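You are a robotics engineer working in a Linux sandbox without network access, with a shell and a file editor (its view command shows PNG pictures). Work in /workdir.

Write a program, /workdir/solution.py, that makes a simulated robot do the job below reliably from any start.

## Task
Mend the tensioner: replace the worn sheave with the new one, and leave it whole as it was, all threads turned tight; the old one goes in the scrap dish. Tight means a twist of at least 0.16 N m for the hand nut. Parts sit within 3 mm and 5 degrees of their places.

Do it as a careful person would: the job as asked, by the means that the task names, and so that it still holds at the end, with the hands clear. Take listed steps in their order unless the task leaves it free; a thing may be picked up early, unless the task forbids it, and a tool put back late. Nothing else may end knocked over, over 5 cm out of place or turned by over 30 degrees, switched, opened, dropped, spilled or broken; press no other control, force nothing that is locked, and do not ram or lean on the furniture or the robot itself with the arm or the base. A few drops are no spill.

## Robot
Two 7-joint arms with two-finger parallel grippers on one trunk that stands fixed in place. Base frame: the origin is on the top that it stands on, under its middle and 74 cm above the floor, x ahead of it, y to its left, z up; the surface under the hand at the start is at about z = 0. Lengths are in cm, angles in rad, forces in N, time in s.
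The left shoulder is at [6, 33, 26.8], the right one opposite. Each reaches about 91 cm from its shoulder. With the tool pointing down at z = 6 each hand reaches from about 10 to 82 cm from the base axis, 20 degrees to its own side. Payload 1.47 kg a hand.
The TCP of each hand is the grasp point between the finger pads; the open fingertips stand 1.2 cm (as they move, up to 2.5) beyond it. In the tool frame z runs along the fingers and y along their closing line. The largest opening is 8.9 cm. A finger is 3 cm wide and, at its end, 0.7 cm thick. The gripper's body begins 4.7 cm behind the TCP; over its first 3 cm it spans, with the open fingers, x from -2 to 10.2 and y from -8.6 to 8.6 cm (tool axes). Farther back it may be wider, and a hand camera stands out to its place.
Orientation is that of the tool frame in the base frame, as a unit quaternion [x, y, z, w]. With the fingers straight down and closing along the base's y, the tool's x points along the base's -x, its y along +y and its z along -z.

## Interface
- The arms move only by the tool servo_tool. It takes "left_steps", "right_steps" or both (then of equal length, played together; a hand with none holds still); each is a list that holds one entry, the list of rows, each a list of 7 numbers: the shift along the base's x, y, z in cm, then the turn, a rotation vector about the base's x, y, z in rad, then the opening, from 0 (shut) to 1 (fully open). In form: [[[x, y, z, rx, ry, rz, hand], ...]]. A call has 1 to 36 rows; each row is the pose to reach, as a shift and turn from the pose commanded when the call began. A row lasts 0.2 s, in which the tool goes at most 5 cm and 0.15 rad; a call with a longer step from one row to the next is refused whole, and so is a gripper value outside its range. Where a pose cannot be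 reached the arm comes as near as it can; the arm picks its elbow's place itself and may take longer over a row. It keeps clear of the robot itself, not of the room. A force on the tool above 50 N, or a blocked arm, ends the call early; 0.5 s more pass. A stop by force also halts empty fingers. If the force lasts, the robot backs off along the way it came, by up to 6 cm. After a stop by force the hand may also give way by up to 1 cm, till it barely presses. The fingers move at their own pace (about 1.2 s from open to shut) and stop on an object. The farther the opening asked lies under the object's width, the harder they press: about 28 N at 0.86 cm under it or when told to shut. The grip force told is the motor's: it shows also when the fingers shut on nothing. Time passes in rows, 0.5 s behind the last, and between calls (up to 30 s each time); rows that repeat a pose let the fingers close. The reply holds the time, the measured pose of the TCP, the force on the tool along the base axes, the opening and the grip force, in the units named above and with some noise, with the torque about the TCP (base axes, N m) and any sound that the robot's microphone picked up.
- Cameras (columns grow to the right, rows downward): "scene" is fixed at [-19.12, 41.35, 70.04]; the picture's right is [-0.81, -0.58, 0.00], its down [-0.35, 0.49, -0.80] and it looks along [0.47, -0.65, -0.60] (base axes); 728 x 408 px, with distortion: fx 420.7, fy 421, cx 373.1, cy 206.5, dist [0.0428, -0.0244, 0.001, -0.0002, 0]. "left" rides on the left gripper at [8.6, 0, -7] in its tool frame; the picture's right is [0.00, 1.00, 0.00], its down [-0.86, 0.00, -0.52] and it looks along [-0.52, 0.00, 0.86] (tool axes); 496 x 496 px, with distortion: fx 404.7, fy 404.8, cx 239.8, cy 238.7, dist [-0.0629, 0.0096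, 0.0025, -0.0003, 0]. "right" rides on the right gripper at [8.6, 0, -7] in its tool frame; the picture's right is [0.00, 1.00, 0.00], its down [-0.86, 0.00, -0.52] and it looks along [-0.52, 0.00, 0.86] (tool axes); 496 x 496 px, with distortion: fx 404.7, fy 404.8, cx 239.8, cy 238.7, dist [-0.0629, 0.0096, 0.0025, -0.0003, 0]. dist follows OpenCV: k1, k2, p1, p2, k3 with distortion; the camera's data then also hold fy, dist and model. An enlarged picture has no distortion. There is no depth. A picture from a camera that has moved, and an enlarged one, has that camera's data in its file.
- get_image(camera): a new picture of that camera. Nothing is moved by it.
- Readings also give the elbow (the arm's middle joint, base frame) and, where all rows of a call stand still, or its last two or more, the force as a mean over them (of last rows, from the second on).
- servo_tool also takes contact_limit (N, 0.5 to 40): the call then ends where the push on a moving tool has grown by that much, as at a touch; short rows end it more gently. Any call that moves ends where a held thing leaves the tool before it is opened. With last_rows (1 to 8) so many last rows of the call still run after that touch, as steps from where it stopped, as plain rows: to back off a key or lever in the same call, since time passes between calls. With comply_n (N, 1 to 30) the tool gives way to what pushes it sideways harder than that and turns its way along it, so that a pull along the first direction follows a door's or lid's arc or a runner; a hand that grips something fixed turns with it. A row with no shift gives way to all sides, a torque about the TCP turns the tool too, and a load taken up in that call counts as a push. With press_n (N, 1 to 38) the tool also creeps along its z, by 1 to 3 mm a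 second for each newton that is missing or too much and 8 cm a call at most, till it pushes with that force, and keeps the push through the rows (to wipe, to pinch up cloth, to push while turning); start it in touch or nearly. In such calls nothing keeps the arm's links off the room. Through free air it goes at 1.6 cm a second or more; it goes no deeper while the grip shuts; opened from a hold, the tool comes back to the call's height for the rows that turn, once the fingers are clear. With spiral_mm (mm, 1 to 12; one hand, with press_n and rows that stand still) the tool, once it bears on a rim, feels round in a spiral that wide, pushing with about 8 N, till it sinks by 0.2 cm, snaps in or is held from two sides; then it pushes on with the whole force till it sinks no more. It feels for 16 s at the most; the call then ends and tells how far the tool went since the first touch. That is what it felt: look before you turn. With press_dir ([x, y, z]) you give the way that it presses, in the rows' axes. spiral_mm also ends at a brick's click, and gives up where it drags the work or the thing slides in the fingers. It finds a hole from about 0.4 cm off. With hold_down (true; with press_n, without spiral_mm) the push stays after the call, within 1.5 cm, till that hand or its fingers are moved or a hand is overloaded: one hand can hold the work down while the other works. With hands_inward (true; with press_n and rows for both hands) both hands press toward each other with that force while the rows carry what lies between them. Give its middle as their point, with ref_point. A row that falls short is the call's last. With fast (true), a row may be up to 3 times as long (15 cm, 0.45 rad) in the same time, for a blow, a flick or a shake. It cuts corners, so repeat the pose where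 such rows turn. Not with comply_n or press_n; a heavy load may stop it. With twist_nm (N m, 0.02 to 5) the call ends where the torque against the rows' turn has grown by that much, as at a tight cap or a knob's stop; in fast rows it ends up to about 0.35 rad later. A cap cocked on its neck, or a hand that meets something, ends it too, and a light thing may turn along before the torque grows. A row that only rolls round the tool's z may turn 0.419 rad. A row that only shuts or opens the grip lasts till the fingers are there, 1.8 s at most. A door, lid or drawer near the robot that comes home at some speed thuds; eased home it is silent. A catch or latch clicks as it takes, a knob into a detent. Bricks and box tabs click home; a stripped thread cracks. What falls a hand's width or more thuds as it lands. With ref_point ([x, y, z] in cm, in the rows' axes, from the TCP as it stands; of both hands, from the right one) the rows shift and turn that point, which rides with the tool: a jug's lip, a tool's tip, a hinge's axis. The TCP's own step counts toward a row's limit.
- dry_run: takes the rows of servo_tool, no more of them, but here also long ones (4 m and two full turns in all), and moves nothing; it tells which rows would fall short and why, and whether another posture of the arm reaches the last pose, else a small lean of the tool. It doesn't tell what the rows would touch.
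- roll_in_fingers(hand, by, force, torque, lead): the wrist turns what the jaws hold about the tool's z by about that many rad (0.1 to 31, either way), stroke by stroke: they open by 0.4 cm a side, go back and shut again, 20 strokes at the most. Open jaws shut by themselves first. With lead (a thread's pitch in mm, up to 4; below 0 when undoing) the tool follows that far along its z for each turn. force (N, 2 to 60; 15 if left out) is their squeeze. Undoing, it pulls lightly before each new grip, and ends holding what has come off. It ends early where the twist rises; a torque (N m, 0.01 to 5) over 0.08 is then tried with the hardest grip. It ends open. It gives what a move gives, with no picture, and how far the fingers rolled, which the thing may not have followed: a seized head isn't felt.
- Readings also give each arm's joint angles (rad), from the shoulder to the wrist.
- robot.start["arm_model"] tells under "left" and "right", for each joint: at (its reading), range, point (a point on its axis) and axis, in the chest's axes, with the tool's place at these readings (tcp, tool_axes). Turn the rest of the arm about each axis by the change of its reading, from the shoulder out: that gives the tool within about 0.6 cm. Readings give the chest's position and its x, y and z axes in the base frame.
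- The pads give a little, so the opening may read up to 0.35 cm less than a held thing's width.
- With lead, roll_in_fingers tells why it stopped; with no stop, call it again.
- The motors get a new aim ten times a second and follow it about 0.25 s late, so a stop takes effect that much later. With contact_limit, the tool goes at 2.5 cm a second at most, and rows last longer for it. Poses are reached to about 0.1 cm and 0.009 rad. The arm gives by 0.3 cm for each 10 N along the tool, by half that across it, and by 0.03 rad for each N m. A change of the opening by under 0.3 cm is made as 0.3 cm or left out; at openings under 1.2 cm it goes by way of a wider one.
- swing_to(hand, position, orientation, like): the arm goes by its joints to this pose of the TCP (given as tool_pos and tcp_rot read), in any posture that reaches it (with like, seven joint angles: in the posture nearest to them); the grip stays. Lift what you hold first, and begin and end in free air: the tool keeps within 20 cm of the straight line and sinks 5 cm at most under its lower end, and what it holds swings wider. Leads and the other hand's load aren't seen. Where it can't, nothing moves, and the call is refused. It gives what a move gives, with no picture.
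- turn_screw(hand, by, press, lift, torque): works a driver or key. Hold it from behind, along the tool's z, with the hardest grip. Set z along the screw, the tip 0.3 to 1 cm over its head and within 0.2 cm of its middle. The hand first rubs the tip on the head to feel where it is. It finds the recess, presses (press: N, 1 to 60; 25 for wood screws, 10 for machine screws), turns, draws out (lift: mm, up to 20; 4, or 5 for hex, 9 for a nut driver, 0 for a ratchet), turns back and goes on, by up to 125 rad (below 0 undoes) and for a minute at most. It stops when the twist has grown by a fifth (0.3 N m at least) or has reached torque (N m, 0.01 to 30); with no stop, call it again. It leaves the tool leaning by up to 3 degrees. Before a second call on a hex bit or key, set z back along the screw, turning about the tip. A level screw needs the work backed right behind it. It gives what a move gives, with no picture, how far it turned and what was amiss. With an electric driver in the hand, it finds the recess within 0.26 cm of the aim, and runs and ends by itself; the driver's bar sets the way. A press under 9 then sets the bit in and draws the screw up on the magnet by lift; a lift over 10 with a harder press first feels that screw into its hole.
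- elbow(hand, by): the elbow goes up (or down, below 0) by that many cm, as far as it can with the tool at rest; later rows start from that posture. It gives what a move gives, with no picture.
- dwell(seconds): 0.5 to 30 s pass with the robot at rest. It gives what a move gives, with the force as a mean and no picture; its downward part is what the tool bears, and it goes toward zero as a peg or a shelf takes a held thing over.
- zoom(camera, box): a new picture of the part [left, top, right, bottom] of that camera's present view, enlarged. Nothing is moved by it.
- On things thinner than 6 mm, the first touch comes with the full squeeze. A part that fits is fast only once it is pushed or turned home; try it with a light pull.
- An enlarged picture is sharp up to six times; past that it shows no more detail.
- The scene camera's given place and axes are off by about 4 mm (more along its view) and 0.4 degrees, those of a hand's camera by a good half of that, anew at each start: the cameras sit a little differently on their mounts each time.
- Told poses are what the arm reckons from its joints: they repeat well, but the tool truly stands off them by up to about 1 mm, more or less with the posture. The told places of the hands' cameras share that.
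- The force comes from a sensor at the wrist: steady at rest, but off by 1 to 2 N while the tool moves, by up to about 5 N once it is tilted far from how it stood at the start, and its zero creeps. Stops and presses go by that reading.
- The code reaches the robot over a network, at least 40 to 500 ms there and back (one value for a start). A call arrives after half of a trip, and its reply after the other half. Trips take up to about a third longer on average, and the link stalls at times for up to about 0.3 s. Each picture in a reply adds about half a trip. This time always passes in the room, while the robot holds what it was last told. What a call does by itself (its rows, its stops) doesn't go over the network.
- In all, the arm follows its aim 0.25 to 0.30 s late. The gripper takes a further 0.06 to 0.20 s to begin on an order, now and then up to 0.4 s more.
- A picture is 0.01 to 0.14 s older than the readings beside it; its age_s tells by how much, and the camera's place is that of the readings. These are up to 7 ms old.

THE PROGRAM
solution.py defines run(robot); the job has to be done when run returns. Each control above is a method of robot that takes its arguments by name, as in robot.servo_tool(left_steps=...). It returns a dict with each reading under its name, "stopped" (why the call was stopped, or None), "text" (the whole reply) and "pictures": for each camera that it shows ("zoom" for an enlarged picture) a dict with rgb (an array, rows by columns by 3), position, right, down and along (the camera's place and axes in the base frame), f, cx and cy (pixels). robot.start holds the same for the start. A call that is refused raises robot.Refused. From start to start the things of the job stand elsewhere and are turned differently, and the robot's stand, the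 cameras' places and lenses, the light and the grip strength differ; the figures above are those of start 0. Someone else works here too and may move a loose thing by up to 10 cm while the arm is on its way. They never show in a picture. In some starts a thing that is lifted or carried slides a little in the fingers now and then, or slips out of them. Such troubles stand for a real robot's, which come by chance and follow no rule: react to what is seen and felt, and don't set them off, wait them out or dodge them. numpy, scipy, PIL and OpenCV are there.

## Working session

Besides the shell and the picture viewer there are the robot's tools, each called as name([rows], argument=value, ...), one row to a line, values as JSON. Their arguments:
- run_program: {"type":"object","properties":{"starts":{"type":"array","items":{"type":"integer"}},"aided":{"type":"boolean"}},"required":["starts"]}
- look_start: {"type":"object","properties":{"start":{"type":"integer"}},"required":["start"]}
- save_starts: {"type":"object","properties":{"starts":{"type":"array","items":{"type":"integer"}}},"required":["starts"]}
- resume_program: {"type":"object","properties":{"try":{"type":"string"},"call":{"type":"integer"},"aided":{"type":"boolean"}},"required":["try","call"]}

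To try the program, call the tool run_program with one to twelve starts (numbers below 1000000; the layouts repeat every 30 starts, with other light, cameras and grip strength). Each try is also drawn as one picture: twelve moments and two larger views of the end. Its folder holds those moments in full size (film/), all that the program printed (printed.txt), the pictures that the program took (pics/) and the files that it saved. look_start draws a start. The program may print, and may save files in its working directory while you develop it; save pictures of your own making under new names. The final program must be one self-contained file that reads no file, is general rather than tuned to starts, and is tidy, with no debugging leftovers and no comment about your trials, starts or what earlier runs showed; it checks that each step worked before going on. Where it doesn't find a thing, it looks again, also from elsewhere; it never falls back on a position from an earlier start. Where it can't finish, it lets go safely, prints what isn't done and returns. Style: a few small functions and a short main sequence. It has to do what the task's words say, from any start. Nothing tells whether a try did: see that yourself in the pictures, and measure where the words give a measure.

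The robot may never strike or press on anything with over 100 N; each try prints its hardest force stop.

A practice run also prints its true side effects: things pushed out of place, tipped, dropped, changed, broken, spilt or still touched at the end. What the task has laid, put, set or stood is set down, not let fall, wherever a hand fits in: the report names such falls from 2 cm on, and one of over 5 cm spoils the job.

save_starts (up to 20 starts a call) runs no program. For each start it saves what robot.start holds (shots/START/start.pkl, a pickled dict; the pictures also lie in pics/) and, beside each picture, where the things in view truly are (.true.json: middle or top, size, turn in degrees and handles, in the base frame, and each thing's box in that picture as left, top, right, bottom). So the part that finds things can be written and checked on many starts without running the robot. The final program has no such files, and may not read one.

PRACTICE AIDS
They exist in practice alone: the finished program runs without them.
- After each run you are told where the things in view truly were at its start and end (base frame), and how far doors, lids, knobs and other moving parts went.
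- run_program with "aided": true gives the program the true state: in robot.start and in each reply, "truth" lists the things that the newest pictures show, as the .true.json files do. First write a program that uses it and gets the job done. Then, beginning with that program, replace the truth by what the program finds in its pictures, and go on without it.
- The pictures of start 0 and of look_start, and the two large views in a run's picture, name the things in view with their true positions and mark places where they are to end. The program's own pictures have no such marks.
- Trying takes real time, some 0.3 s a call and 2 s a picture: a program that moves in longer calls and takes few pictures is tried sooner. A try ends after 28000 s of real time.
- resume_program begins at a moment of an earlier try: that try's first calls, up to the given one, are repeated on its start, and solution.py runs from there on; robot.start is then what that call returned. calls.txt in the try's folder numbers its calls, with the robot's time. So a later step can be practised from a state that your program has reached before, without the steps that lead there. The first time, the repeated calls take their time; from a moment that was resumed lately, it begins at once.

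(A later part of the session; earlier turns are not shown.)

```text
truly, at the start (base frame, cm): line sheave middle [55.0, 2.0, 3.1], turned 180.0 degrees; new sheave middle [72.0, 16.0, 0.9], turned 0.0 degrees; line sheave middle [55.0, 2.0, 8.5], turned -180.0 degrees; line sheave middle [55.0, 2.0, 11.2], turned -180.0 degrees; guard link middle [55.0, -0.8, 12.4], turned -180.0 degrees; hand nut middle [55.0, 2.0, 13.7], turned -180.0 degrees; thread cap middle [55.0, 2.0, 15.3], turned -180.0 degrees; worn sheave middle [55.0, 2.0, 5.8], turned -180.0 degrees; scrap dish inside top [20.0, 1.0, 0.4], turned -180.0 degrees; leaflet middle [59.6, -23.2, 13.3], turned 164.0 degrees; scrap dish middle [20.0, 1.0, 1.5], turned -180.0 degrees
truly, at the end (base frame, cm): line sheave middle [55.0, 2.0, 3.1], turned 180.0 degrees; new sheave middle [72.0, 16.0, 0.9], turned 0.0 degrees; line sheave middle [55.0, 2.0, 8.5], turned -180.0 degrees; line sheave middle [55.0, 2.0, 11.2], turned -180.0 degrees; guard link middle [55.0, -0.8, 12.4], turned -180.0 degrees; hand nut middle [55.0, 2.0, 13.7], turned -180.0 degrees; thread cap middle [55.0, 2.0, 15.3], turned -180.0 degrees; worn sheave middle [55.0, 2.0, 5.8], turned -180.0 degrees; scrap dish inside top [20.0, 1.0, 0.4], turned -180.0 degrees; leaflet middle [59.6, -23.2, 13.3], turned 164.0 degrees
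.4 pos [35.93 15.63 44.98] err [ 0.01  0.01 -0.02] rv [-0.002  0.    -0.002] F [-0.1  0.3  0. ] T [-0.05, -0.01, 0.0] w 8.87 g 0.1 stop 
 t 13.7 pos [35.97 15.63 45.03] err [0.05 0.01 0.03] rv [-0.002 -0.001 -0.001] F [0.  0.4 0.2] T [-0.06, -0.01, 0.0] w 8.87 g 0.1 stop 
 t 15.9 pos [35.89 15.64 44.98] err [-0.03  0.02 -0.02] rv [-0.002 -0.001 -0.   ] F [0.1 0.4 0. ] T [-0.06, 0.0, 0.0] w 8.87 g 0.0 stop 
 t 18.3 pos [35.89 15.6  44.96] err [-0.03 -0.02 -0.04] rv [ 0.     0.    -0.002] F [0.1 0.2 0. ] T [-0.03, 0.0, 0.0] w 8.87 g 0.0 stop 
[0.499, -0.361, 0.019, 1.756, 0.007, 1.747, -0.014] [1.21, 35.5, 56.1]
   >> left hand out of reach, approached as far as the arm can: row 1
 t 24.2 pos [35.94 15.62 44.99] err [ 0.02  0.   -0.01] rv [-0.     0.    -0.002] F [ 0.   0.2 -0.2] T [-0.03, -0.01, 0.0] w 8.87 g 0.0 stop 
[0.499, -0.36, 0.019, 1.754, 0.007, 1.745, -0.01] [1.21, 35.5, 56.1]
right turn 2.516222293564284 [0.827, -0.211, -0.168, 1.618, -0.035, 1.733, -2.484] [5.89, -34.4, 56.51]
 t 26.4 pos [ 37.85 -10.02  45.  ] err [ 0.01 -0.01  0.  ] rv [0.    0.    0.002] F [ 0.   0.  -0.2] T [0.0, 0.02, 0.0] w 8.87 g 0.0 stop 
 t 28.6 pos [ 37.82 -10.    44.99] err [-0.02  0.01 -0.01] rv [ 0.     0.    -0.003] F [ 0.  -0.1 -0.2] T [0.0, -0.01, -0.01] w 8.87 g 0.0 stop 
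 t 30.9 pos [ 37.83 -10.02  44.99] err [-0.01 -0.01 -0.01] rv [0.    0.    0.001] F [-0.2  0.2 -0.1] T [-0.02, -0.01, -0.01] w 8.87 g 0.1 stop 
 t 33.2 pos [37.8  -9.97 44.97] err [-0.04  0.04 -0.03] rv [-0.001  0.002 -0.001] F [-0.2  0.1  0. ] T [-0.02, -0.01, 0.0] w 8.87 g 0.1 stop 
 t 35.5 pos [ 37.79 -10.02  45.03] err [-0.05 -0.01  0.03] rv [-0.     0.002 -0.003] F [-0.2 -0.1  0.1] T [0.02, -0.01, -0.01] w 8.87 g 0.1 stop 
 t 37.9 pos [ 37.85 -10.05  44.99] err [ 0.01 -0.04 -0.01] rv [0.001 0.002 0.002] F [ 0.1  0.  -0.1] T [0.0, 0.02, 0.0] w 8.87 g 0.1 stop 
 t 40.1 pos [ 37.84 -10.03  44.96] err [ 0.   -0.02 -0.04] rv [ 0.001  0.002 -0.001] F [0.  0.1 0. ] T [-0.01, 0.0, 0.0] w 8.87 g 0.0 stop 
 t 42.4 pos [ 37.89 -10.05  45.03] err [ 0.05 -0.04  0.03] rv [ 0.002  0.001 -0.002] F [-0.1  0.3 -0.1] T [-0.04, -0.01, -0.01] w 8.87 g 0.1 stop 
[0.55, -0.206, 0.063, 1.614, 0.01, 1.735, -0.016] [5.1, -33.21, 56.6]
   >> right hand out of reach, approached as far as the arm can: row 1
 t 48.3 pos [ 37.87 -10.02  45.02] err [ 0.03 -0.01  0.02] rv [-0.003  0.001  0.001] F [ 0.   0.  -0.1] T [0.0, 0.0, -0.01] w 8.87 g 0.1 stop 
[0.55, -0.206, 0.063, 1.614, 0.012, 1.735, -0.012] [5.1, -33.21, 56.6]

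start 7: the program ran to its end; ended at 47 s after 38 calls; force stops 0; side effects: none; picture: runs/012_start7/film.png
truly, at the start (base frame, cm): line sheave middle [28.0, -20.0, 3.1], turned -90.0 degrees; line sheave middle [28.0, -20.0, 8.5], turned -90.0 degrees; line sheave middle [28.0, -20.0, 11.2], turned -90.0 degrees; guard link middle [30.8, -20.0, 12.4], turned -90.0 degrees; hand nut middle [28.0, -20.0, 13.7], turned -90.0 degrees; thread cap middle [28.0, -20.0, 15.3], turned -90.0 degrees; worn sheave middle [28.0, -20.0, 5.8], turned -90.0 degrees; scrap dish inside top [29.0, -55.0, 0.4], turned -90.0 degrees; scrap dish middle [29.0, -55.0, 1.5], turned -90.0 degrees; leaflet middle [51.9, -31.2, 13.3], turned -96.0 degrees
truly, at the end (base frame, cm): line sheave middle [28.0, -20.0, 3.1], turned -90.0 degrees; new sheave middle [28.6, 2.2, 0.9], turned 172.0 degrees; line sheave middle [28.0, -20.0, 8.5], turned -90.0 degrees; line sheave middle [28.0, -20.0, 11.2], turned -90.0 degrees; guard link middle [30.8, -20.0, 12.4], turned -90.0 degrees; hand nut middle [28.0, -20.0, 13.7], turned -90.0 degrees; thread cap middle [28.0, -20.0, 15.3], turned -90.0 degrees; worn sheave middle [28.0, -20.0, 5.8], turned -90.0 degrees; scrap dish inside top [29.0, -55.0, 0.4], turned -90.0 degrees
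 pos [46.21 -0.38 45.02] err [-0.07 -0.02  0.02] rv [-0.     0.     0.005] F [0.1 0.1 0.2] T [-0.01, 0.01, 0.0] w 8.88 g 0.2 stop 
 t 13.4 pos [46.27 -0.3  45.02] err [-0.01  0.06  0.02] rv [ 0.001 -0.002  0.001] F [0.  0.2 0.1] T [-0.03, 0.0, 0.0] w 8.88 g 0.1 stop 
 t 15.6 pos [46.33 -0.38 45.01] err [ 0.05 -0.02  0.01] rv [-0.     0.     0.003] F [0.1 0.3 0.3] T [-0.04, 0.02, 0.0] w 8.88 g 0.1 stop 
 t 17.8 pos [46.3  -0.36 45.02] err [0.02 0.   0.02] rv [ 0.  0. -0.] F [0.1 0.3 0. ] T [-0.04, 0.03, 0.0] w 8.88 g 0.0 stop 
[0.707, 0.297, -0.021, 1.012, 0.005, 1.831, -0.009] [16.4, 24.29, 53.29]
   >> left hand out of reach, approached as far as the arm can: row 1
 t 23.5 pos [46.29 -0.34 44.98] err [ 0.01  0.02 -0.02] rv [-0.001 -0.002 -0.002] F [0.2 0.3 0.4] T [-0.05, 0.03, -0.01] w 8.88 g 0.1 stop 
[0.707, 0.297, -0.021, 1.012, 0.007, 1.833, -0.005] [16.4, 24.29, 53.29]
right turn -2.526091929587638 [-0.934, -0.248, 0.255, 1.646, 0.061, 1.733, 2.464] [5.7, -30.38, 56.49]
 t 26.0 pos [ 37.37 -55.16  44.97] err [-0.01  0.03 -0.03] rv [-0.002  0.     0.004] F [ 0.   0.  -0.2] T [0.0, 0.0, 0.0] w 8.88 g 0.0 stop 
 t 28.2 pos [ 37.36 -55.17  44.97] err [-0.02  0.02 -0.03] rv [-0.    -0.     0.001] F [-0.1  0.  -0.2] T [0.01, -0.01, 0.0] w 8.88 g 0.0 stop 
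 t 30.4 pos [ 37.39 -55.18  44.98] err [ 0.01  0.01 -0.02] rv [0.002 0.001 0.002] F [-0.1  0.  -0.1] T [-0.01, -0.02, 0.0] w 8.88 g 0.0 stop 
 t 32.6 pos [ 37.36 -55.2   44.98] err [-0.02 -0.01 -0.02] rv [-0.002  0.001 -0.002] F [ 0.   0.1 -0.1] T [-0.01, 0.02, -0.01] w 8.88 g 0.1 stop 
 t 34.8 pos [ 37.37 -55.18  44.97] err [-0.01  0.01 -0.03] rv [ 0.     0.002 -0.003] F [-0.1  0.1 -0.1] T [-0.02, -0.01, 0.01] w 8.88 g 0.1 stop 
 t 37.0 pos [ 37.4  -55.14  45.07] err [0.02 0.05 0.07] rv [-0.001  0.002 -0.001] F [-0.2  0.  -0.1] T [0.01, -0.03, 0.01] w 8.88 g 0.0 stop 
 t 39.1 pos [ 37.35 -55.19  45.03] err [-0.03  0.    0.03] rv [-0.003  0.     0.004] F [-0.1  0.  -0.1] T [0.01, -0.02, 0.0] w 8.88 g 0.0 stop 
 t 41.4 pos [ 37.37 -55.16  44.99] err [-0.01  0.03 -0.01] rv [-0.002  0.001 -0.   ] F [-0.2  0.   0. ] T [0.0, -0.03, 0.0] w 8.88 g 0.0 stop 
[-0.646, -0.234, 0.026, 1.642, 0.003, 1.735, -0.003] [4.68, -31.89, 56.51]
   >> right hand out of reach, approached as far as the arm can: row 1
 t 47.1 pos [ 37.35 -55.19  45.02] err [-0.03  0.    0.02] rv [-0.001  0.003  0.002] F [0.  0.1 0.1] T [-0.02, 0.0, 0.0] w 8.88 g 0.0 stop 
[-0.646, -0.234, 0.024, 1.642, 0.003, 1.735, -0.007] [4.68, -31.89, 56.51]

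start 13: the program ran to its end; ended at 44 s after 38 calls; force stops 0; side effects: none; picture: runs/012_start13/film.png
truly, at the start (base frame, cm): line sheave middle [28.0, -10.0, 3.1], turned -90.0 degrees; new sheave middle [36.0, 19.6, 0.9], turned 6.0 degrees; line sheave middle [28.0, -10.0, 8.5], turned -90.0 degrees; line sheave middle [28.0, -10.0, 11.2], turned -90.0 degrees; guard link middle [30.8, -10.0, 12.4], turned -90.0 degrees; hand nut middle [28.0, -10.0, 13.7], turned -90.0 degrees; thread cap middle [28.0, -10.0, 15.3], turned -90.0 degrees; worn sheave middle [28.0, -10.0, 5.8], turned -90.0 degrees; scrap dish inside top [29.0, -45.0, 0.4], turned -90.0 degrees; leaflet middle [56.1, -13.4, 13.3], turned -109.0 degrees
truly, at the end (base frame, cm): line sheave middle [28.0, -10.0, 3.1], turned -90.0 degrees; new sheave middle [36.0, 19.6, 0.9], turned 6.0 degrees; line sheave middle [28.0, -10.0, 8.5], turned -90.0 degrees; line sheave middle [28.0, -10.0, 11.2], turned -90.0 degrees; guard link middle [30.8, -10.0, 12.4], turned -90.0 degrees; hand nut middle [28.0, -10.0, 13.7], turned -90.0 degrees; thread cap middle [28.0, -10.0, 15.3], turned -90.0 degrees; worn sheave middle [28.0, -10.0, 5.8], turned -90.0 degrees; scrap dish inside top [29.0, -45.0, 0.4], turned -90.0 degrees
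88 44.96] err [ 0.   -0.01 -0.04] rv [-0.001 -0.002  0.002] F [-0.4  0.2  0.2] T [-0.02, -0.05, -0.01] w 8.88 g 0.1 stop 
 t 12.7 pos [31.91  2.86 44.98] err [-0.02 -0.03 -0.02] rv [-0. -0. -0.] F [-0.1  0.2  0.1] T [-0.03, -0.01, 0.0] w 8.88 g 0.0 stop 
 t 14.8 pos [31.91  2.87 45.02] err [-0.02 -0.02  0.02] rv [-0.    -0.    -0.001] F [ 0.   0.2 -0.1] T [-0.02, -0.01, 0.0] w 8.88 g 0.0 stop 
 t 16.8 pos [31.92  2.88 44.98] err [-0.01 -0.01 -0.02] rv [ 0.    -0.003  0.002] F [-0.1 -0.1 -0.2] T [0.03, -0.01, 0.0] w 8.88 g 0.0 stop 
[0.454, -0.204, 0.339, 1.6, 0.068, 1.735, -0.063] [4.2, 31.89, 56.49]
   >> left hand out of reach, approached as far as the arm can: row 1
 t 22.3 pos [31.92  2.85 45.01] err [-0.01 -0.04  0.01] rv [-0.    -0.     0.004] F [ 0.  -0.3 -0.1] T [0.04, 0.0, 0.0] w 8.88 g 0.0 stop 
[0.454, -0.204, 0.339, 1.6, 0.068, 1.735, -0.059] [4.2, 31.89, 56.49]
right turn 2.826607217734189 [1.089, -0.747, -0.38, 1.944, -0.269, 1.895, -2.426] [0.2, -48.41, 51.61]
 t 24.1 pos [ 29.98 -25.18  44.94] err [-0.02  0.   -0.06] rv [ 0.002 -0.     0.003] F [ 0.1  0.2 -0.1] T [-0.03, 0.01, -0.01] w 8.88 g 0.1 stop 
 t 26.1 pos [ 29.99 -25.17  44.94] err [-0.01  0.01 -0.06] rv [ 0.     0.    -0.002] F [0.3 0.  0.1] T [-0.01, 0.04, 0.0] w 8.88 g 0.0 stop 
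 t 28.1 pos [ 29.99 -25.17  44.93] err [-0.01  0.01 -0.07] rv [-0.003  0.     0.002] F [ 0.3 -0.3  0. ] T [0.04, 0.04, 0.0] w 8.88 g 0.1 stop 
 t 30.2 pos [ 29.97 -25.16  44.92] err [-0.03  0.02 -0.08] rv [-0.003  0.003 -0.   ] F [-0.1  0.  -0.1] T [-0.01, -0.02, 0.01] w 8.88 g 0.1 stop 
 t 32.2 pos [ 30.02 -25.13  44.95] err [ 0.02  0.05 -0.05] rv [ 0.     0.004 -0.003] F [0.2 0.2 0. ] T [-0.04, 0.02, 0.01] w 8.88 g 0.0 stop 
 t 34.3 pos [ 30.03 -25.19  45.  ] err [ 0.03 -0.01  0.  ] rv [ 0.004  0.003 -0.003] F [ 0.3  0.  -0.1] T [0.0, 0.04, 0.0] w 8.88 g 0.0 stop 
 t 36.3 pos [ 30.04 -25.15  45.02] err [0.04 0.03 0.02] rv [-0.001  0.001  0.   ] F [ 0.  -0.1 -0.2] T [0.01, -0.01, 0.01] w 8.88 g 0.0 stop 
 t 38.4 pos [ 30.04 -25.14  44.98] err [ 0.04  0.04 -0.02] rv [-0.002  0.004  0.003] F [-0.1  0.2  0.1] T [-0.03, -0.01, -0.01] w 8.88 g 0.1 stop 
[0.213, -0.649, 0.056, 1.958, 0.033, 1.829, -0.051] [-7.29, -35.61, 53.3]
   >> right hand out of reach, approached as far as the arm can: row 1
 t 43.9 pos [ 30.03 -25.17  44.97] err [ 0.03  0.01 -0.03] rv [-0.002 -0.002 -0.002] F [0.2 0.  0.2] T [-0.02, 0.03, 0.0] w 8.88 g 0.0 stop 
[0.211, -0.649, 0.058, 1.958, 0.033, 1.829, -0.049] [-7.28, -35.49, 53.31]
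```

```bash
cd /workdir; ls runs
```

```text
003_start4
004_start0
005_start0
006_start17
007_start17
008_start17
009_start17
010_start17
011_start17
012_start0
012_start1
012_start12
012_start13
012_start14
012_start22
012_start25
012_start3
012_start5
012_start6
012_start7
012_start9
```

```bash
cd /workdir && ls && cat lib0.py && cat e8.py && cat vis0.py && cat kin.py && cat mont.py
```

```text
e1.py
e2.py
e3.py
e4.py
e5.py
e6.py
e7.py
e8.py
kin.py
lib0.py
mont.py
pics
runs
shots
solution.py
start0
t1.py
vis0.py
import numpy as np, pickle
from scipy.spatial.transform import Rotation as Rot
np.set_printoptions(precision=3, suppress=True, linewidth=200)
def down(yaw):
    return Rot.from_euler('z', yaw) * Rot.from_quat([0, 1, 0, 0])
def tip(w): return float(np.interp(w, [0,1,2,2.6,3.2,3.8,4.5,5.5,7,8.9],[2.44,2.52,2.55,2.54,2.5,2.45,2.39,2.23,1.87,1.27]))
class Arm:
    def __init__(s, robot, side):
        s.r, s.side = robot, side
        s.last = robot.start
        s.grip = s.width / 8.9
        s.cp, s.cr = s.pos, s.rot
    def get(s, k): return s.last[s.side + '_' + k]
    pos = property(lambda s: np.array(s.get('tool_pos')))
    rot = property(lambda s: Rot.from_quat(s.get('tcp_rot')))
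    width = property(lambda s: s.get('gripper_width'))
    force = property(lambda s: np.array(s.get('contact_force')))
    def rows(s, rows, **k):
        s.last = s.r.servo_tool(**{s.side + '_steps': [[[float(x) for x in r] for r in rows]]}, **k)
        return s.last
    def move(s, pos=None, rot=None, w=None, step=4.0, hold=0, **k):
        if w is not None: s.grip = w / 8.9
        d = np.zeros(3) if pos is None else np.array(pos) - s.cp
        rv = np.zeros(3) if rot is None else (rot * s.cr.inv()).as_rotvec()
        n = max(1, int(np.ceil(max(np.linalg.norm(d) / step, np.linalg.norm(rv) / 0.14))))
        n = min(n, 36-hold)
        s.rows([[*(d * min(i,n) / n), *(rv * min(i,n) / n), s.grip] for i in range(1, n + 1+hold)], **k)
        f = 1.0
        if s.last['stopped'] and d @ d > 0: f = np.clip((s.pos - s.cp) @ d / (d @ d), 0, 1)
        s.cp = s.cp + f * d; s.cr = Rot.from_rotvec(rv * f) * s.cr
        return s.last
    def z(s, z, **k): return s.move([s.cp[0], s.cp[1], z], **k)
    def dwell(s, t=0.5): s.last = s.r.dwell(seconds=t)
    def sync(s): s.cp, s.cr = s.pos, s.rot
    def show(s, tag=''):
        print(tag, 't', s.last['clock'], 'pos', s.pos, 'err', s.pos-s.cp, 'rv', np.round((s.rot*s.cr.inv()).as_rotvec(),4), 'F', s.force, 'T', s.get('wrist_torque'), 'w', s.width, 'g', s.get('grip_force'), 'stop', (s.last['stopped'] or '')[:60])
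    def tail(s): print('   >>', ' | '.join(l for l in s.last['text'].split('\n') if not l.startswith(('left_','right_','chest','clock'))))
def lean(az, th):
    """tool whose top leans towards azimuth az, camera on the far (upper) side"""
    return Rot.from_euler('z', az) * Rot.from_euler('y', th) * down(0)
def exact(a, tol=0.025, n=4):
    want = a.cp.copy()
    for i in range(n):
        e = a.pos - want
        if np.abs(e).max() < tol: break
        a.move(a.cp - e, hold=1)
    return want
def T(res, *names):
    return [(t['name'], t.get('centre'), t['yaw'], t.get('tilt')) for t in (res.get('truth') or []) if any(n in t['name'] for n in names)]
def run(robot):
    for side,sy,sg in (('left',33,1),('right',-33,-1)):
        a = Arm(robot,side)
        a.z(45)
        rad = np.arctan2(a.cp[1]-sy, a.cp[0]-6)+np.pi
        j7 = a.get('joint angles')[6]
        turn = (0-rad - sg*j7 + np.pi)%(2*np.pi)-np.pi + sg*j7
        print(side, 'turn', turn, a.get('joint angles'), a.get('elbow'))
        for t in np.sign(turn)*np.linspace(2.7,-2.7,8):
            a.move(rot=lean(rad+t,0), hold=1); a.show()
            robot.zoom(camera=side, box=[0,0,496,496])
        a.move(rot=lean(rad,0)); print(a.get('joint angles'), a.get('elbow'))
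        a.last=robot.elbow(hand=side, by=20); a.tail(); a.show(); print(a.get('joint angles'), a.get('elbow'))
import numpy as np, cv2, json
from PIL import Image
from scipy.optimize import least_squares
from scipy.spatial.transform import Rotation as Rot
np.set_printoptions(precision=3, suppress=True, linewidth=200)
def load(f):
    p=json.load(open(f.replace('.png','.json'))); p['rgb']=np.array(Image.open(f).convert('RGB')); return p
class View:
    def __init__(s,p,off=np.zeros(3)):
        s.rgb=p['rgb'].astype(np.float32); s.axes=np.array([p['right'],p['down'],p['along']]); s.o=np.array(p['position'])+off@s.axes
        s.f=p['f']; s.c=np.array([p['cx'],p['cy']])
    def project(s,P):
        c=(P-s.o)@s.axes.T; return c[...,:2]/c[...,2:]*s.f+s.c
    def ground(s,px,z):
        d=np.concatenate([(np.asarray(px,float)-s.c)/s.f,np.ones(np.shape(px)[:-1]+(1,))],-1)@s.axes
        return s.o+d*((z-s.o[2])/d[...,2:])
    def sample(s,P):
        q=s.project(P).astype(np.float32); return cv2.remap(s.rgb,q[...,0],q[...,1],cv2.INTER_LINEAR)
def polar(v,c,rmax,dr=0.005):
    a=np.linspace(0,2*np.pi,240,endpoint=False)[:,None]; r=np.arange(0,rmax,dr)[None]
    P=np.stack([c[0]+r*np.cos(a),c[1]+r*np.sin(a),c[2]+0*r*a],-1); return v.sample(P)
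import numpy as np, pickle
from scipy.spatial.transform import Rotation as Rot
from scipy.optimize import least_squares
np.set_printoptions(precision=2, suppress=True, linewidth=200)
st=pickle.load(open('shots/0/start.pkl','rb'))
class K:
    def __init__(s,side):
        m=st['arm_model'][side]; s.m=m
        s.at=np.array(m['at']); s.rng=np.array(m['range']); s.pt=np.array(m['point'])+[0,0,26.8]; s.ax=np.array(m['axis'])
        s.tcp=np.array(m['tcp'])+[0,0,26.8]; s.R=np.array(m['tool_axes']).T
    def fk(s,q):
        R=np.eye(3); t=np.zeros(3); pts=[]; axs=[]
        for i in range(7):
            pts.append(R@s.pt[i]+t); axs.append(R@s.ax[i])
            Ri=Rot.from_rotvec(s.ax[i]/np.linalg.norm(s.ax[i])*(q[i]-s.at[i])).as_matrix()
            t=R@(s.pt[i]-Ri@s.pt[i])+t; R=R@Ri
        return R@s.tcp+t, R@s.R, np.array(pts), np.array(axs)
if __name__=='__main__':
    for side in ('left','right'):
        k=K(side); p,R,pts,axs=k.fk(np.zeros(7)); print(side,p,R,pts,axs,sep='\n')
import sys
from PIL import Image, ImageDraw
def mont(files, out, cols=2, scale=1.0):
    ims=[Image.open(f).convert('RGB') for f in files]
    if scale!=1: ims=[i.resize((int(i.width*scale),int(i.height*scale)),Image.LANCZOS) for i in ims]
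    W=max(i.width for i in ims);H=max(i.height for i in ims)
    rows=(len(ims)+cols-1)//cols
    m=Image.new('RGB',(W*cols,H*rows))
    d=ImageDraw.Draw(m)
    for k,im in enumerate(ims):
        m.paste(im,((k%cols)*W,(k//cols)*H))
        d.text(((k%cols)*W+3,(k//cols)*H+3),files[k].split('/')[-1],fill=(255,255,0))
    m.save(out)
if __name__=='__main__':
    mont(sys.argv[4:],sys.argv[1],int(sys.argv[2]),float(sys.argv[3]))
```

```bash
cd /workdir && ls runs && ls runs/012_start0 runs/012_start0/pics && cat runs/012_start0/pics/$(ls runs/012_start0/pics | grep json | sed -n 5p) && ls shots/0 shots/0/pics && cat shots/0/pics/*scene*.true.json | head -80
```

```text
003_start4
004_start0
005_start0
006_start17
007_start17
008_start17
009_start17
010_start17
011_start17
012_start0
012_start1
012_start12
012_start13
012_start14
012_start22
012_start25
012_start3
012_start5
012_start6
012_start7
012_start9
runs/012_start0:
calls.txt
film
film.png
pics
printed.txt
solution.py

runs/012_start0/pics:
000_left.json
000_left.png
000_right.json
000_right.png
000_scene.json
000_scene.png
003_zoom.json
003_zoom.png
005_zoom.json
005_zoom.png
008_zoom.json
008_zoom.png
010_zoom.json
010_zoom.png
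013_zoom.json
013_zoom.png
015_zoom.json
015_zoom.png
017_zoom.json
017_zoom.png
020_zoom.json
020_zoom.png
026_zoom.json
026_zoom.png
029_zoom.json
029_zoom.png
031_zoom.json
031_zoom.png
033_zoom.json
033_zoom.png
036_zoom.json
036_zoom.png
038_zoom.json
038_zoom.png
041_zoom.json
041_zoom.png
043_zoom.json
043_zoom.png
{"position": [23.83, -4.15, 51.89], "right": [-0.282, 0.9594, -0.0002], "down": [0.8207, 0.2413, 0.5179], "along": [0.4969, 0.1458, -0.8555], "f": 385.5, "cx": 239.1, "cy": 240.0, "age_s": 0.022}shots/0:
pics
start.pkl

shots/0/pics:
000_left.json
000_left.png
000_left.true.json
000_right.json
000_right.png
000_right.true.json
000_scene.json
000_scene.png
000_scene.true.json
{"time_s": 0.0, "things": [{"name": "line sheave", "centre": [28.0, -15.0, 3.1], "size": [9.0, 9.0, 1.8], "yaw": -90.0, "tilt": 0, "foot_top_z": [2.2, 4.0], "box": [329, 248, 367, 267]}, {"name": "new sheave", "centre": [13.4, 5.4, 0.9], "size": [9.0, 9.0, 1.8], "yaw": 66.0, "tilt": 0, "foot_top_z": [0.0, 1.8], "box": [324, 330, 366, 374]}, {"name": "line sheave", "centre": [28.0, -15.0, 8.5], "size": [9.0, 9.0, 1.8], "yaw": -90.0, "tilt": 0, "foot_top_z": [7.6, 9.4], "box": [327, 230, 367, 249]}, {"name": "line sheave", "centre": [28.0, -15.0, 11.2], "size": [9.0, 9.0, 1.8], "yaw": -90.0, "tilt": 1, "foot_top_z": [10.3, 12.1], "box": [326, 212, 367, 240]}, {"name": "guard link", "centre": [30.8, -15.0, 12.4], "size": [2.8, 8.8, 0.8], "yaw": -90.0, "tilt": 3, "foot_top_z": [11.8, 13.0], "box": [317, 204, 355, 226]}, {"name": "hand nut", "centre": [28.0, -15.0, 13.7], "size": [3.4, 3.4, 1.4], "yaw": -90.0, "tilt": 0, "foot_top_z": [13.0, 14.4], "box": [338, 208, 354, 220]}, {"name": "thread cap", "centre": [28.0, -15.0, 15.3], "size": [1.6, 1.6, 1.6], "yaw": -90.0, "tilt": 0, "foot_top_z":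 [14.5, 16.1], "box": [342, 204, 350, 214]}, {"name": "worn sheave", "centre": [28.0, -15.0, 5.8], "size": [9.0, 9.0, 1.8], "yaw": -90.0, "tilt": 0, "foot_top_z": [4.9, 6.7], "box": [328, 239, 367, 258]}, {"name": "scrap dish inside", "top": [29.0, -50.0, 0.4], "size": [13.4, 13.4], "yaw": -90.0}, {"name": "scrap dish", "centre": [29.0, -50.0, 1.5], "size": [14.0, 14.0, 3.0], "yaw": -90.0, "tilt": 0, "foot_top_z": [0.0, 3.0], "box": [388, 166, 452, 210]}, {"name": "leaflet", "centre": [51.3, -17.0, 13.3], "size": [42.0, 19.3, 26.5], "yaw": -90.0, "tilt": 0, "foot_top_z": [0.0, 26.5], "box": [217, 96, 360, 283]}]}
```

```bash
cd /workdir && mkdir -p tmp && python3 mont.py tmp/m.png 4 0.75 runs/012_start0/pics/*zoom.png && python3 mont.py tmp/m2.png 4 0.75 runs/012_start9/pics/*zoom.png; cat runs/012_start0/printed.txt | head -40
```

```text
left turn -2.2133751393313617 [0.757, -0.07, 0.159, 1.475, 0.01, 1.735, -2.224] [7.7, 30.21, 56.4]
 t 2.5 pos [32.01 -1.71 44.97] err [ 0.02  0.01 -0.03] rv [0.    0.    0.004] F [ 0.  -0.2 -0.1] T [0.03, 0.01, 0.0] w 8.88 g 0.1 stop 
 t 5.0 pos [32.03 -1.7  44.95] err [ 0.04  0.02 -0.05] rv [0.    0.    0.002] F [ 0.  -0.1  0. ] T [0.01, 0.0, -0.01] w 8.88 g 0.0 stop 
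 t 7.4 pos [32.03 -1.68 44.99] err [ 0.04  0.04 -0.01] rv [0.002 0.001 0.003] F [-0.2 -0.1  0. ] T [0.02, -0.02, 0.0] w 8.88 g 0.0 stop 
 t 9.8 pos [32.06 -1.67 44.96] err [ 0.07  0.05 -0.04] rv [0.001 0.002 0.001] F [-0.1  0.   0.1] T [0.0, 0.0, 0.0] w 8.88 g 0.0 stop 
 t 12.2 pos [32.03 -1.68 44.97] err [ 0.04  0.04 -0.03] rv [-0.001  0.003 -0.   ] F [ 0.  -0.1 -0.1] T [0.01, 0.0, 0.0] w 8.88 g 0.1 stop 
 t 14.6 pos [32.04 -1.68 44.97] err [ 0.05  0.04 -0.03] rv [-0.004  0.002 -0.003] F [-0.1 -0.2  0. ] T [0.01, -0.01, 0.0] w 8.88 g 0.0 stop 
 t 17.0 pos [32.06 -1.68 44.9 ] err [ 0.07  0.04 -0.1 ] rv [-0.     0.004  0.   ] F [0.1 0.  0. ] T [0.0, 0.01, 0.0] w 8.88 g 0.0 stop 
 t 19.4 pos [32.06 -1.69 44.93] err [ 0.07  0.03 -0.07] rv [-0.002  0.001 -0.001] F [-0.1  0.   0. ] T [0.0, -0.02, 0.0] w 8.88 g 0.1 stop 
[0.611, -0.068, 0.3, 1.466, 0.016, 1.742, -0.016] [7.59, 30.0, 56.4]
   >> left hand out of reach, approached as far as the arm can: row 1
 t 25.5 pos [31.98 -1.74 44.99] err [-0.01 -0.02 -0.01] rv [ 0.004 -0.     0.002] F [-0.2 -0.1 -0.1] T [0.0, -0.03, 0.0] w 8.88 g 0.1 stop 
[0.611, -0.066, 0.302, 1.466, 0.016, 1.742, -0.012] [7.59, 30.0, 56.4]
right turn -2.606101970469656 [-1.08, -0.319, 0.412, 1.688, 0.127, 1.747, 2.48] [5.7, -27.9, 56.09]
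 t 27.8 pos [ 37.76 -51.75  45.01] err [0.04 0.07 0.01] rv [0.    0.    0.002] F [-0.2 -0.1  0.2] T [0.03, -0.04, -0.01] w 8.88 g 0.0 stop 
 t 30.3 pos [ 37.76 -51.78  44.98] err [ 0.04  0.04 -0.02] rv [0.    0.    0.001] F [-0.2  0.2  0.4] T [-0.02, -0.04, 0.01] w 8.88 g 0.0 stop 
 t 32.7 pos [ 37.75 -51.81  44.98] err [ 0.03  0.01 -0.02] rv [0.    0.003 0.003] F [0.2 0.  0.2] T [0.0, 0.01, 0.01] w 8.88 g 0.0 stop 
 t 35.1 pos [ 37.75 -51.78  44.97] err [ 0.03  0.04 -0.03] rv [0.001 0.002 0.003] F [0.1 0.  0.1] T [0.02, 0.0, 0.01] w 8.88 g 0.0 stop 
 t 37.5 pos [ 37.76 -51.77  44.97] err [ 0.04  0.05 -0.03] rv [-0.002  0.     0.004] F [ 0.  -0.3  0.5] T [0.06, -0.01, 0.0] w 8.88 g 0.1 stop 
 t 39.9 pos [ 37.77 -51.78  44.94] err [ 0.05  0.04 -0.06] rv [-0.003  0.001  0.005] F [-0.1  0.1  0.3] T [0.02, -0.04, 0.0] w 8.88 g 0.1 stop 
 t 42.3 pos [ 37.78 -51.75  44.95] err [ 0.06  0.07 -0.05] rv [-0.    -0.003  0.004] F [ 0.1  0.1 -0.1] T [0.0, 0.0, 0.01] w 8.88 g 0.1 stop 
 t 44.7 pos [ 37.79 -51.76  44.95] err [ 0.07  0.06 -0.05] rv [ 0.002 -0.001 -0.001] F [ 0.  -0.1  0.1] T [0.03, -0.01, 0.01] w 8.88 g 0.1 stop 
[-0.691, -0.286, 0.122, 1.688, 0.033, 1.738, -0.033] [3.91, -30.42, 56.4]
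   >> right hand out of reach, approached as far as the arm can: row 1
 t 50.8 pos [ 37.8  -51.78  44.98] err [ 0.08  0.04 -0.02] rv [-0.001  0.003  0.003] F [-0.2  0.   0.2] T [0.01, -0.07, -0.01] w 8.88 g 0.1 stop 
[-0.691, -0.286, 0.122, 1.688, 0.033, 1.738, -0.035] [3.91, -30.42, 56.4]
```

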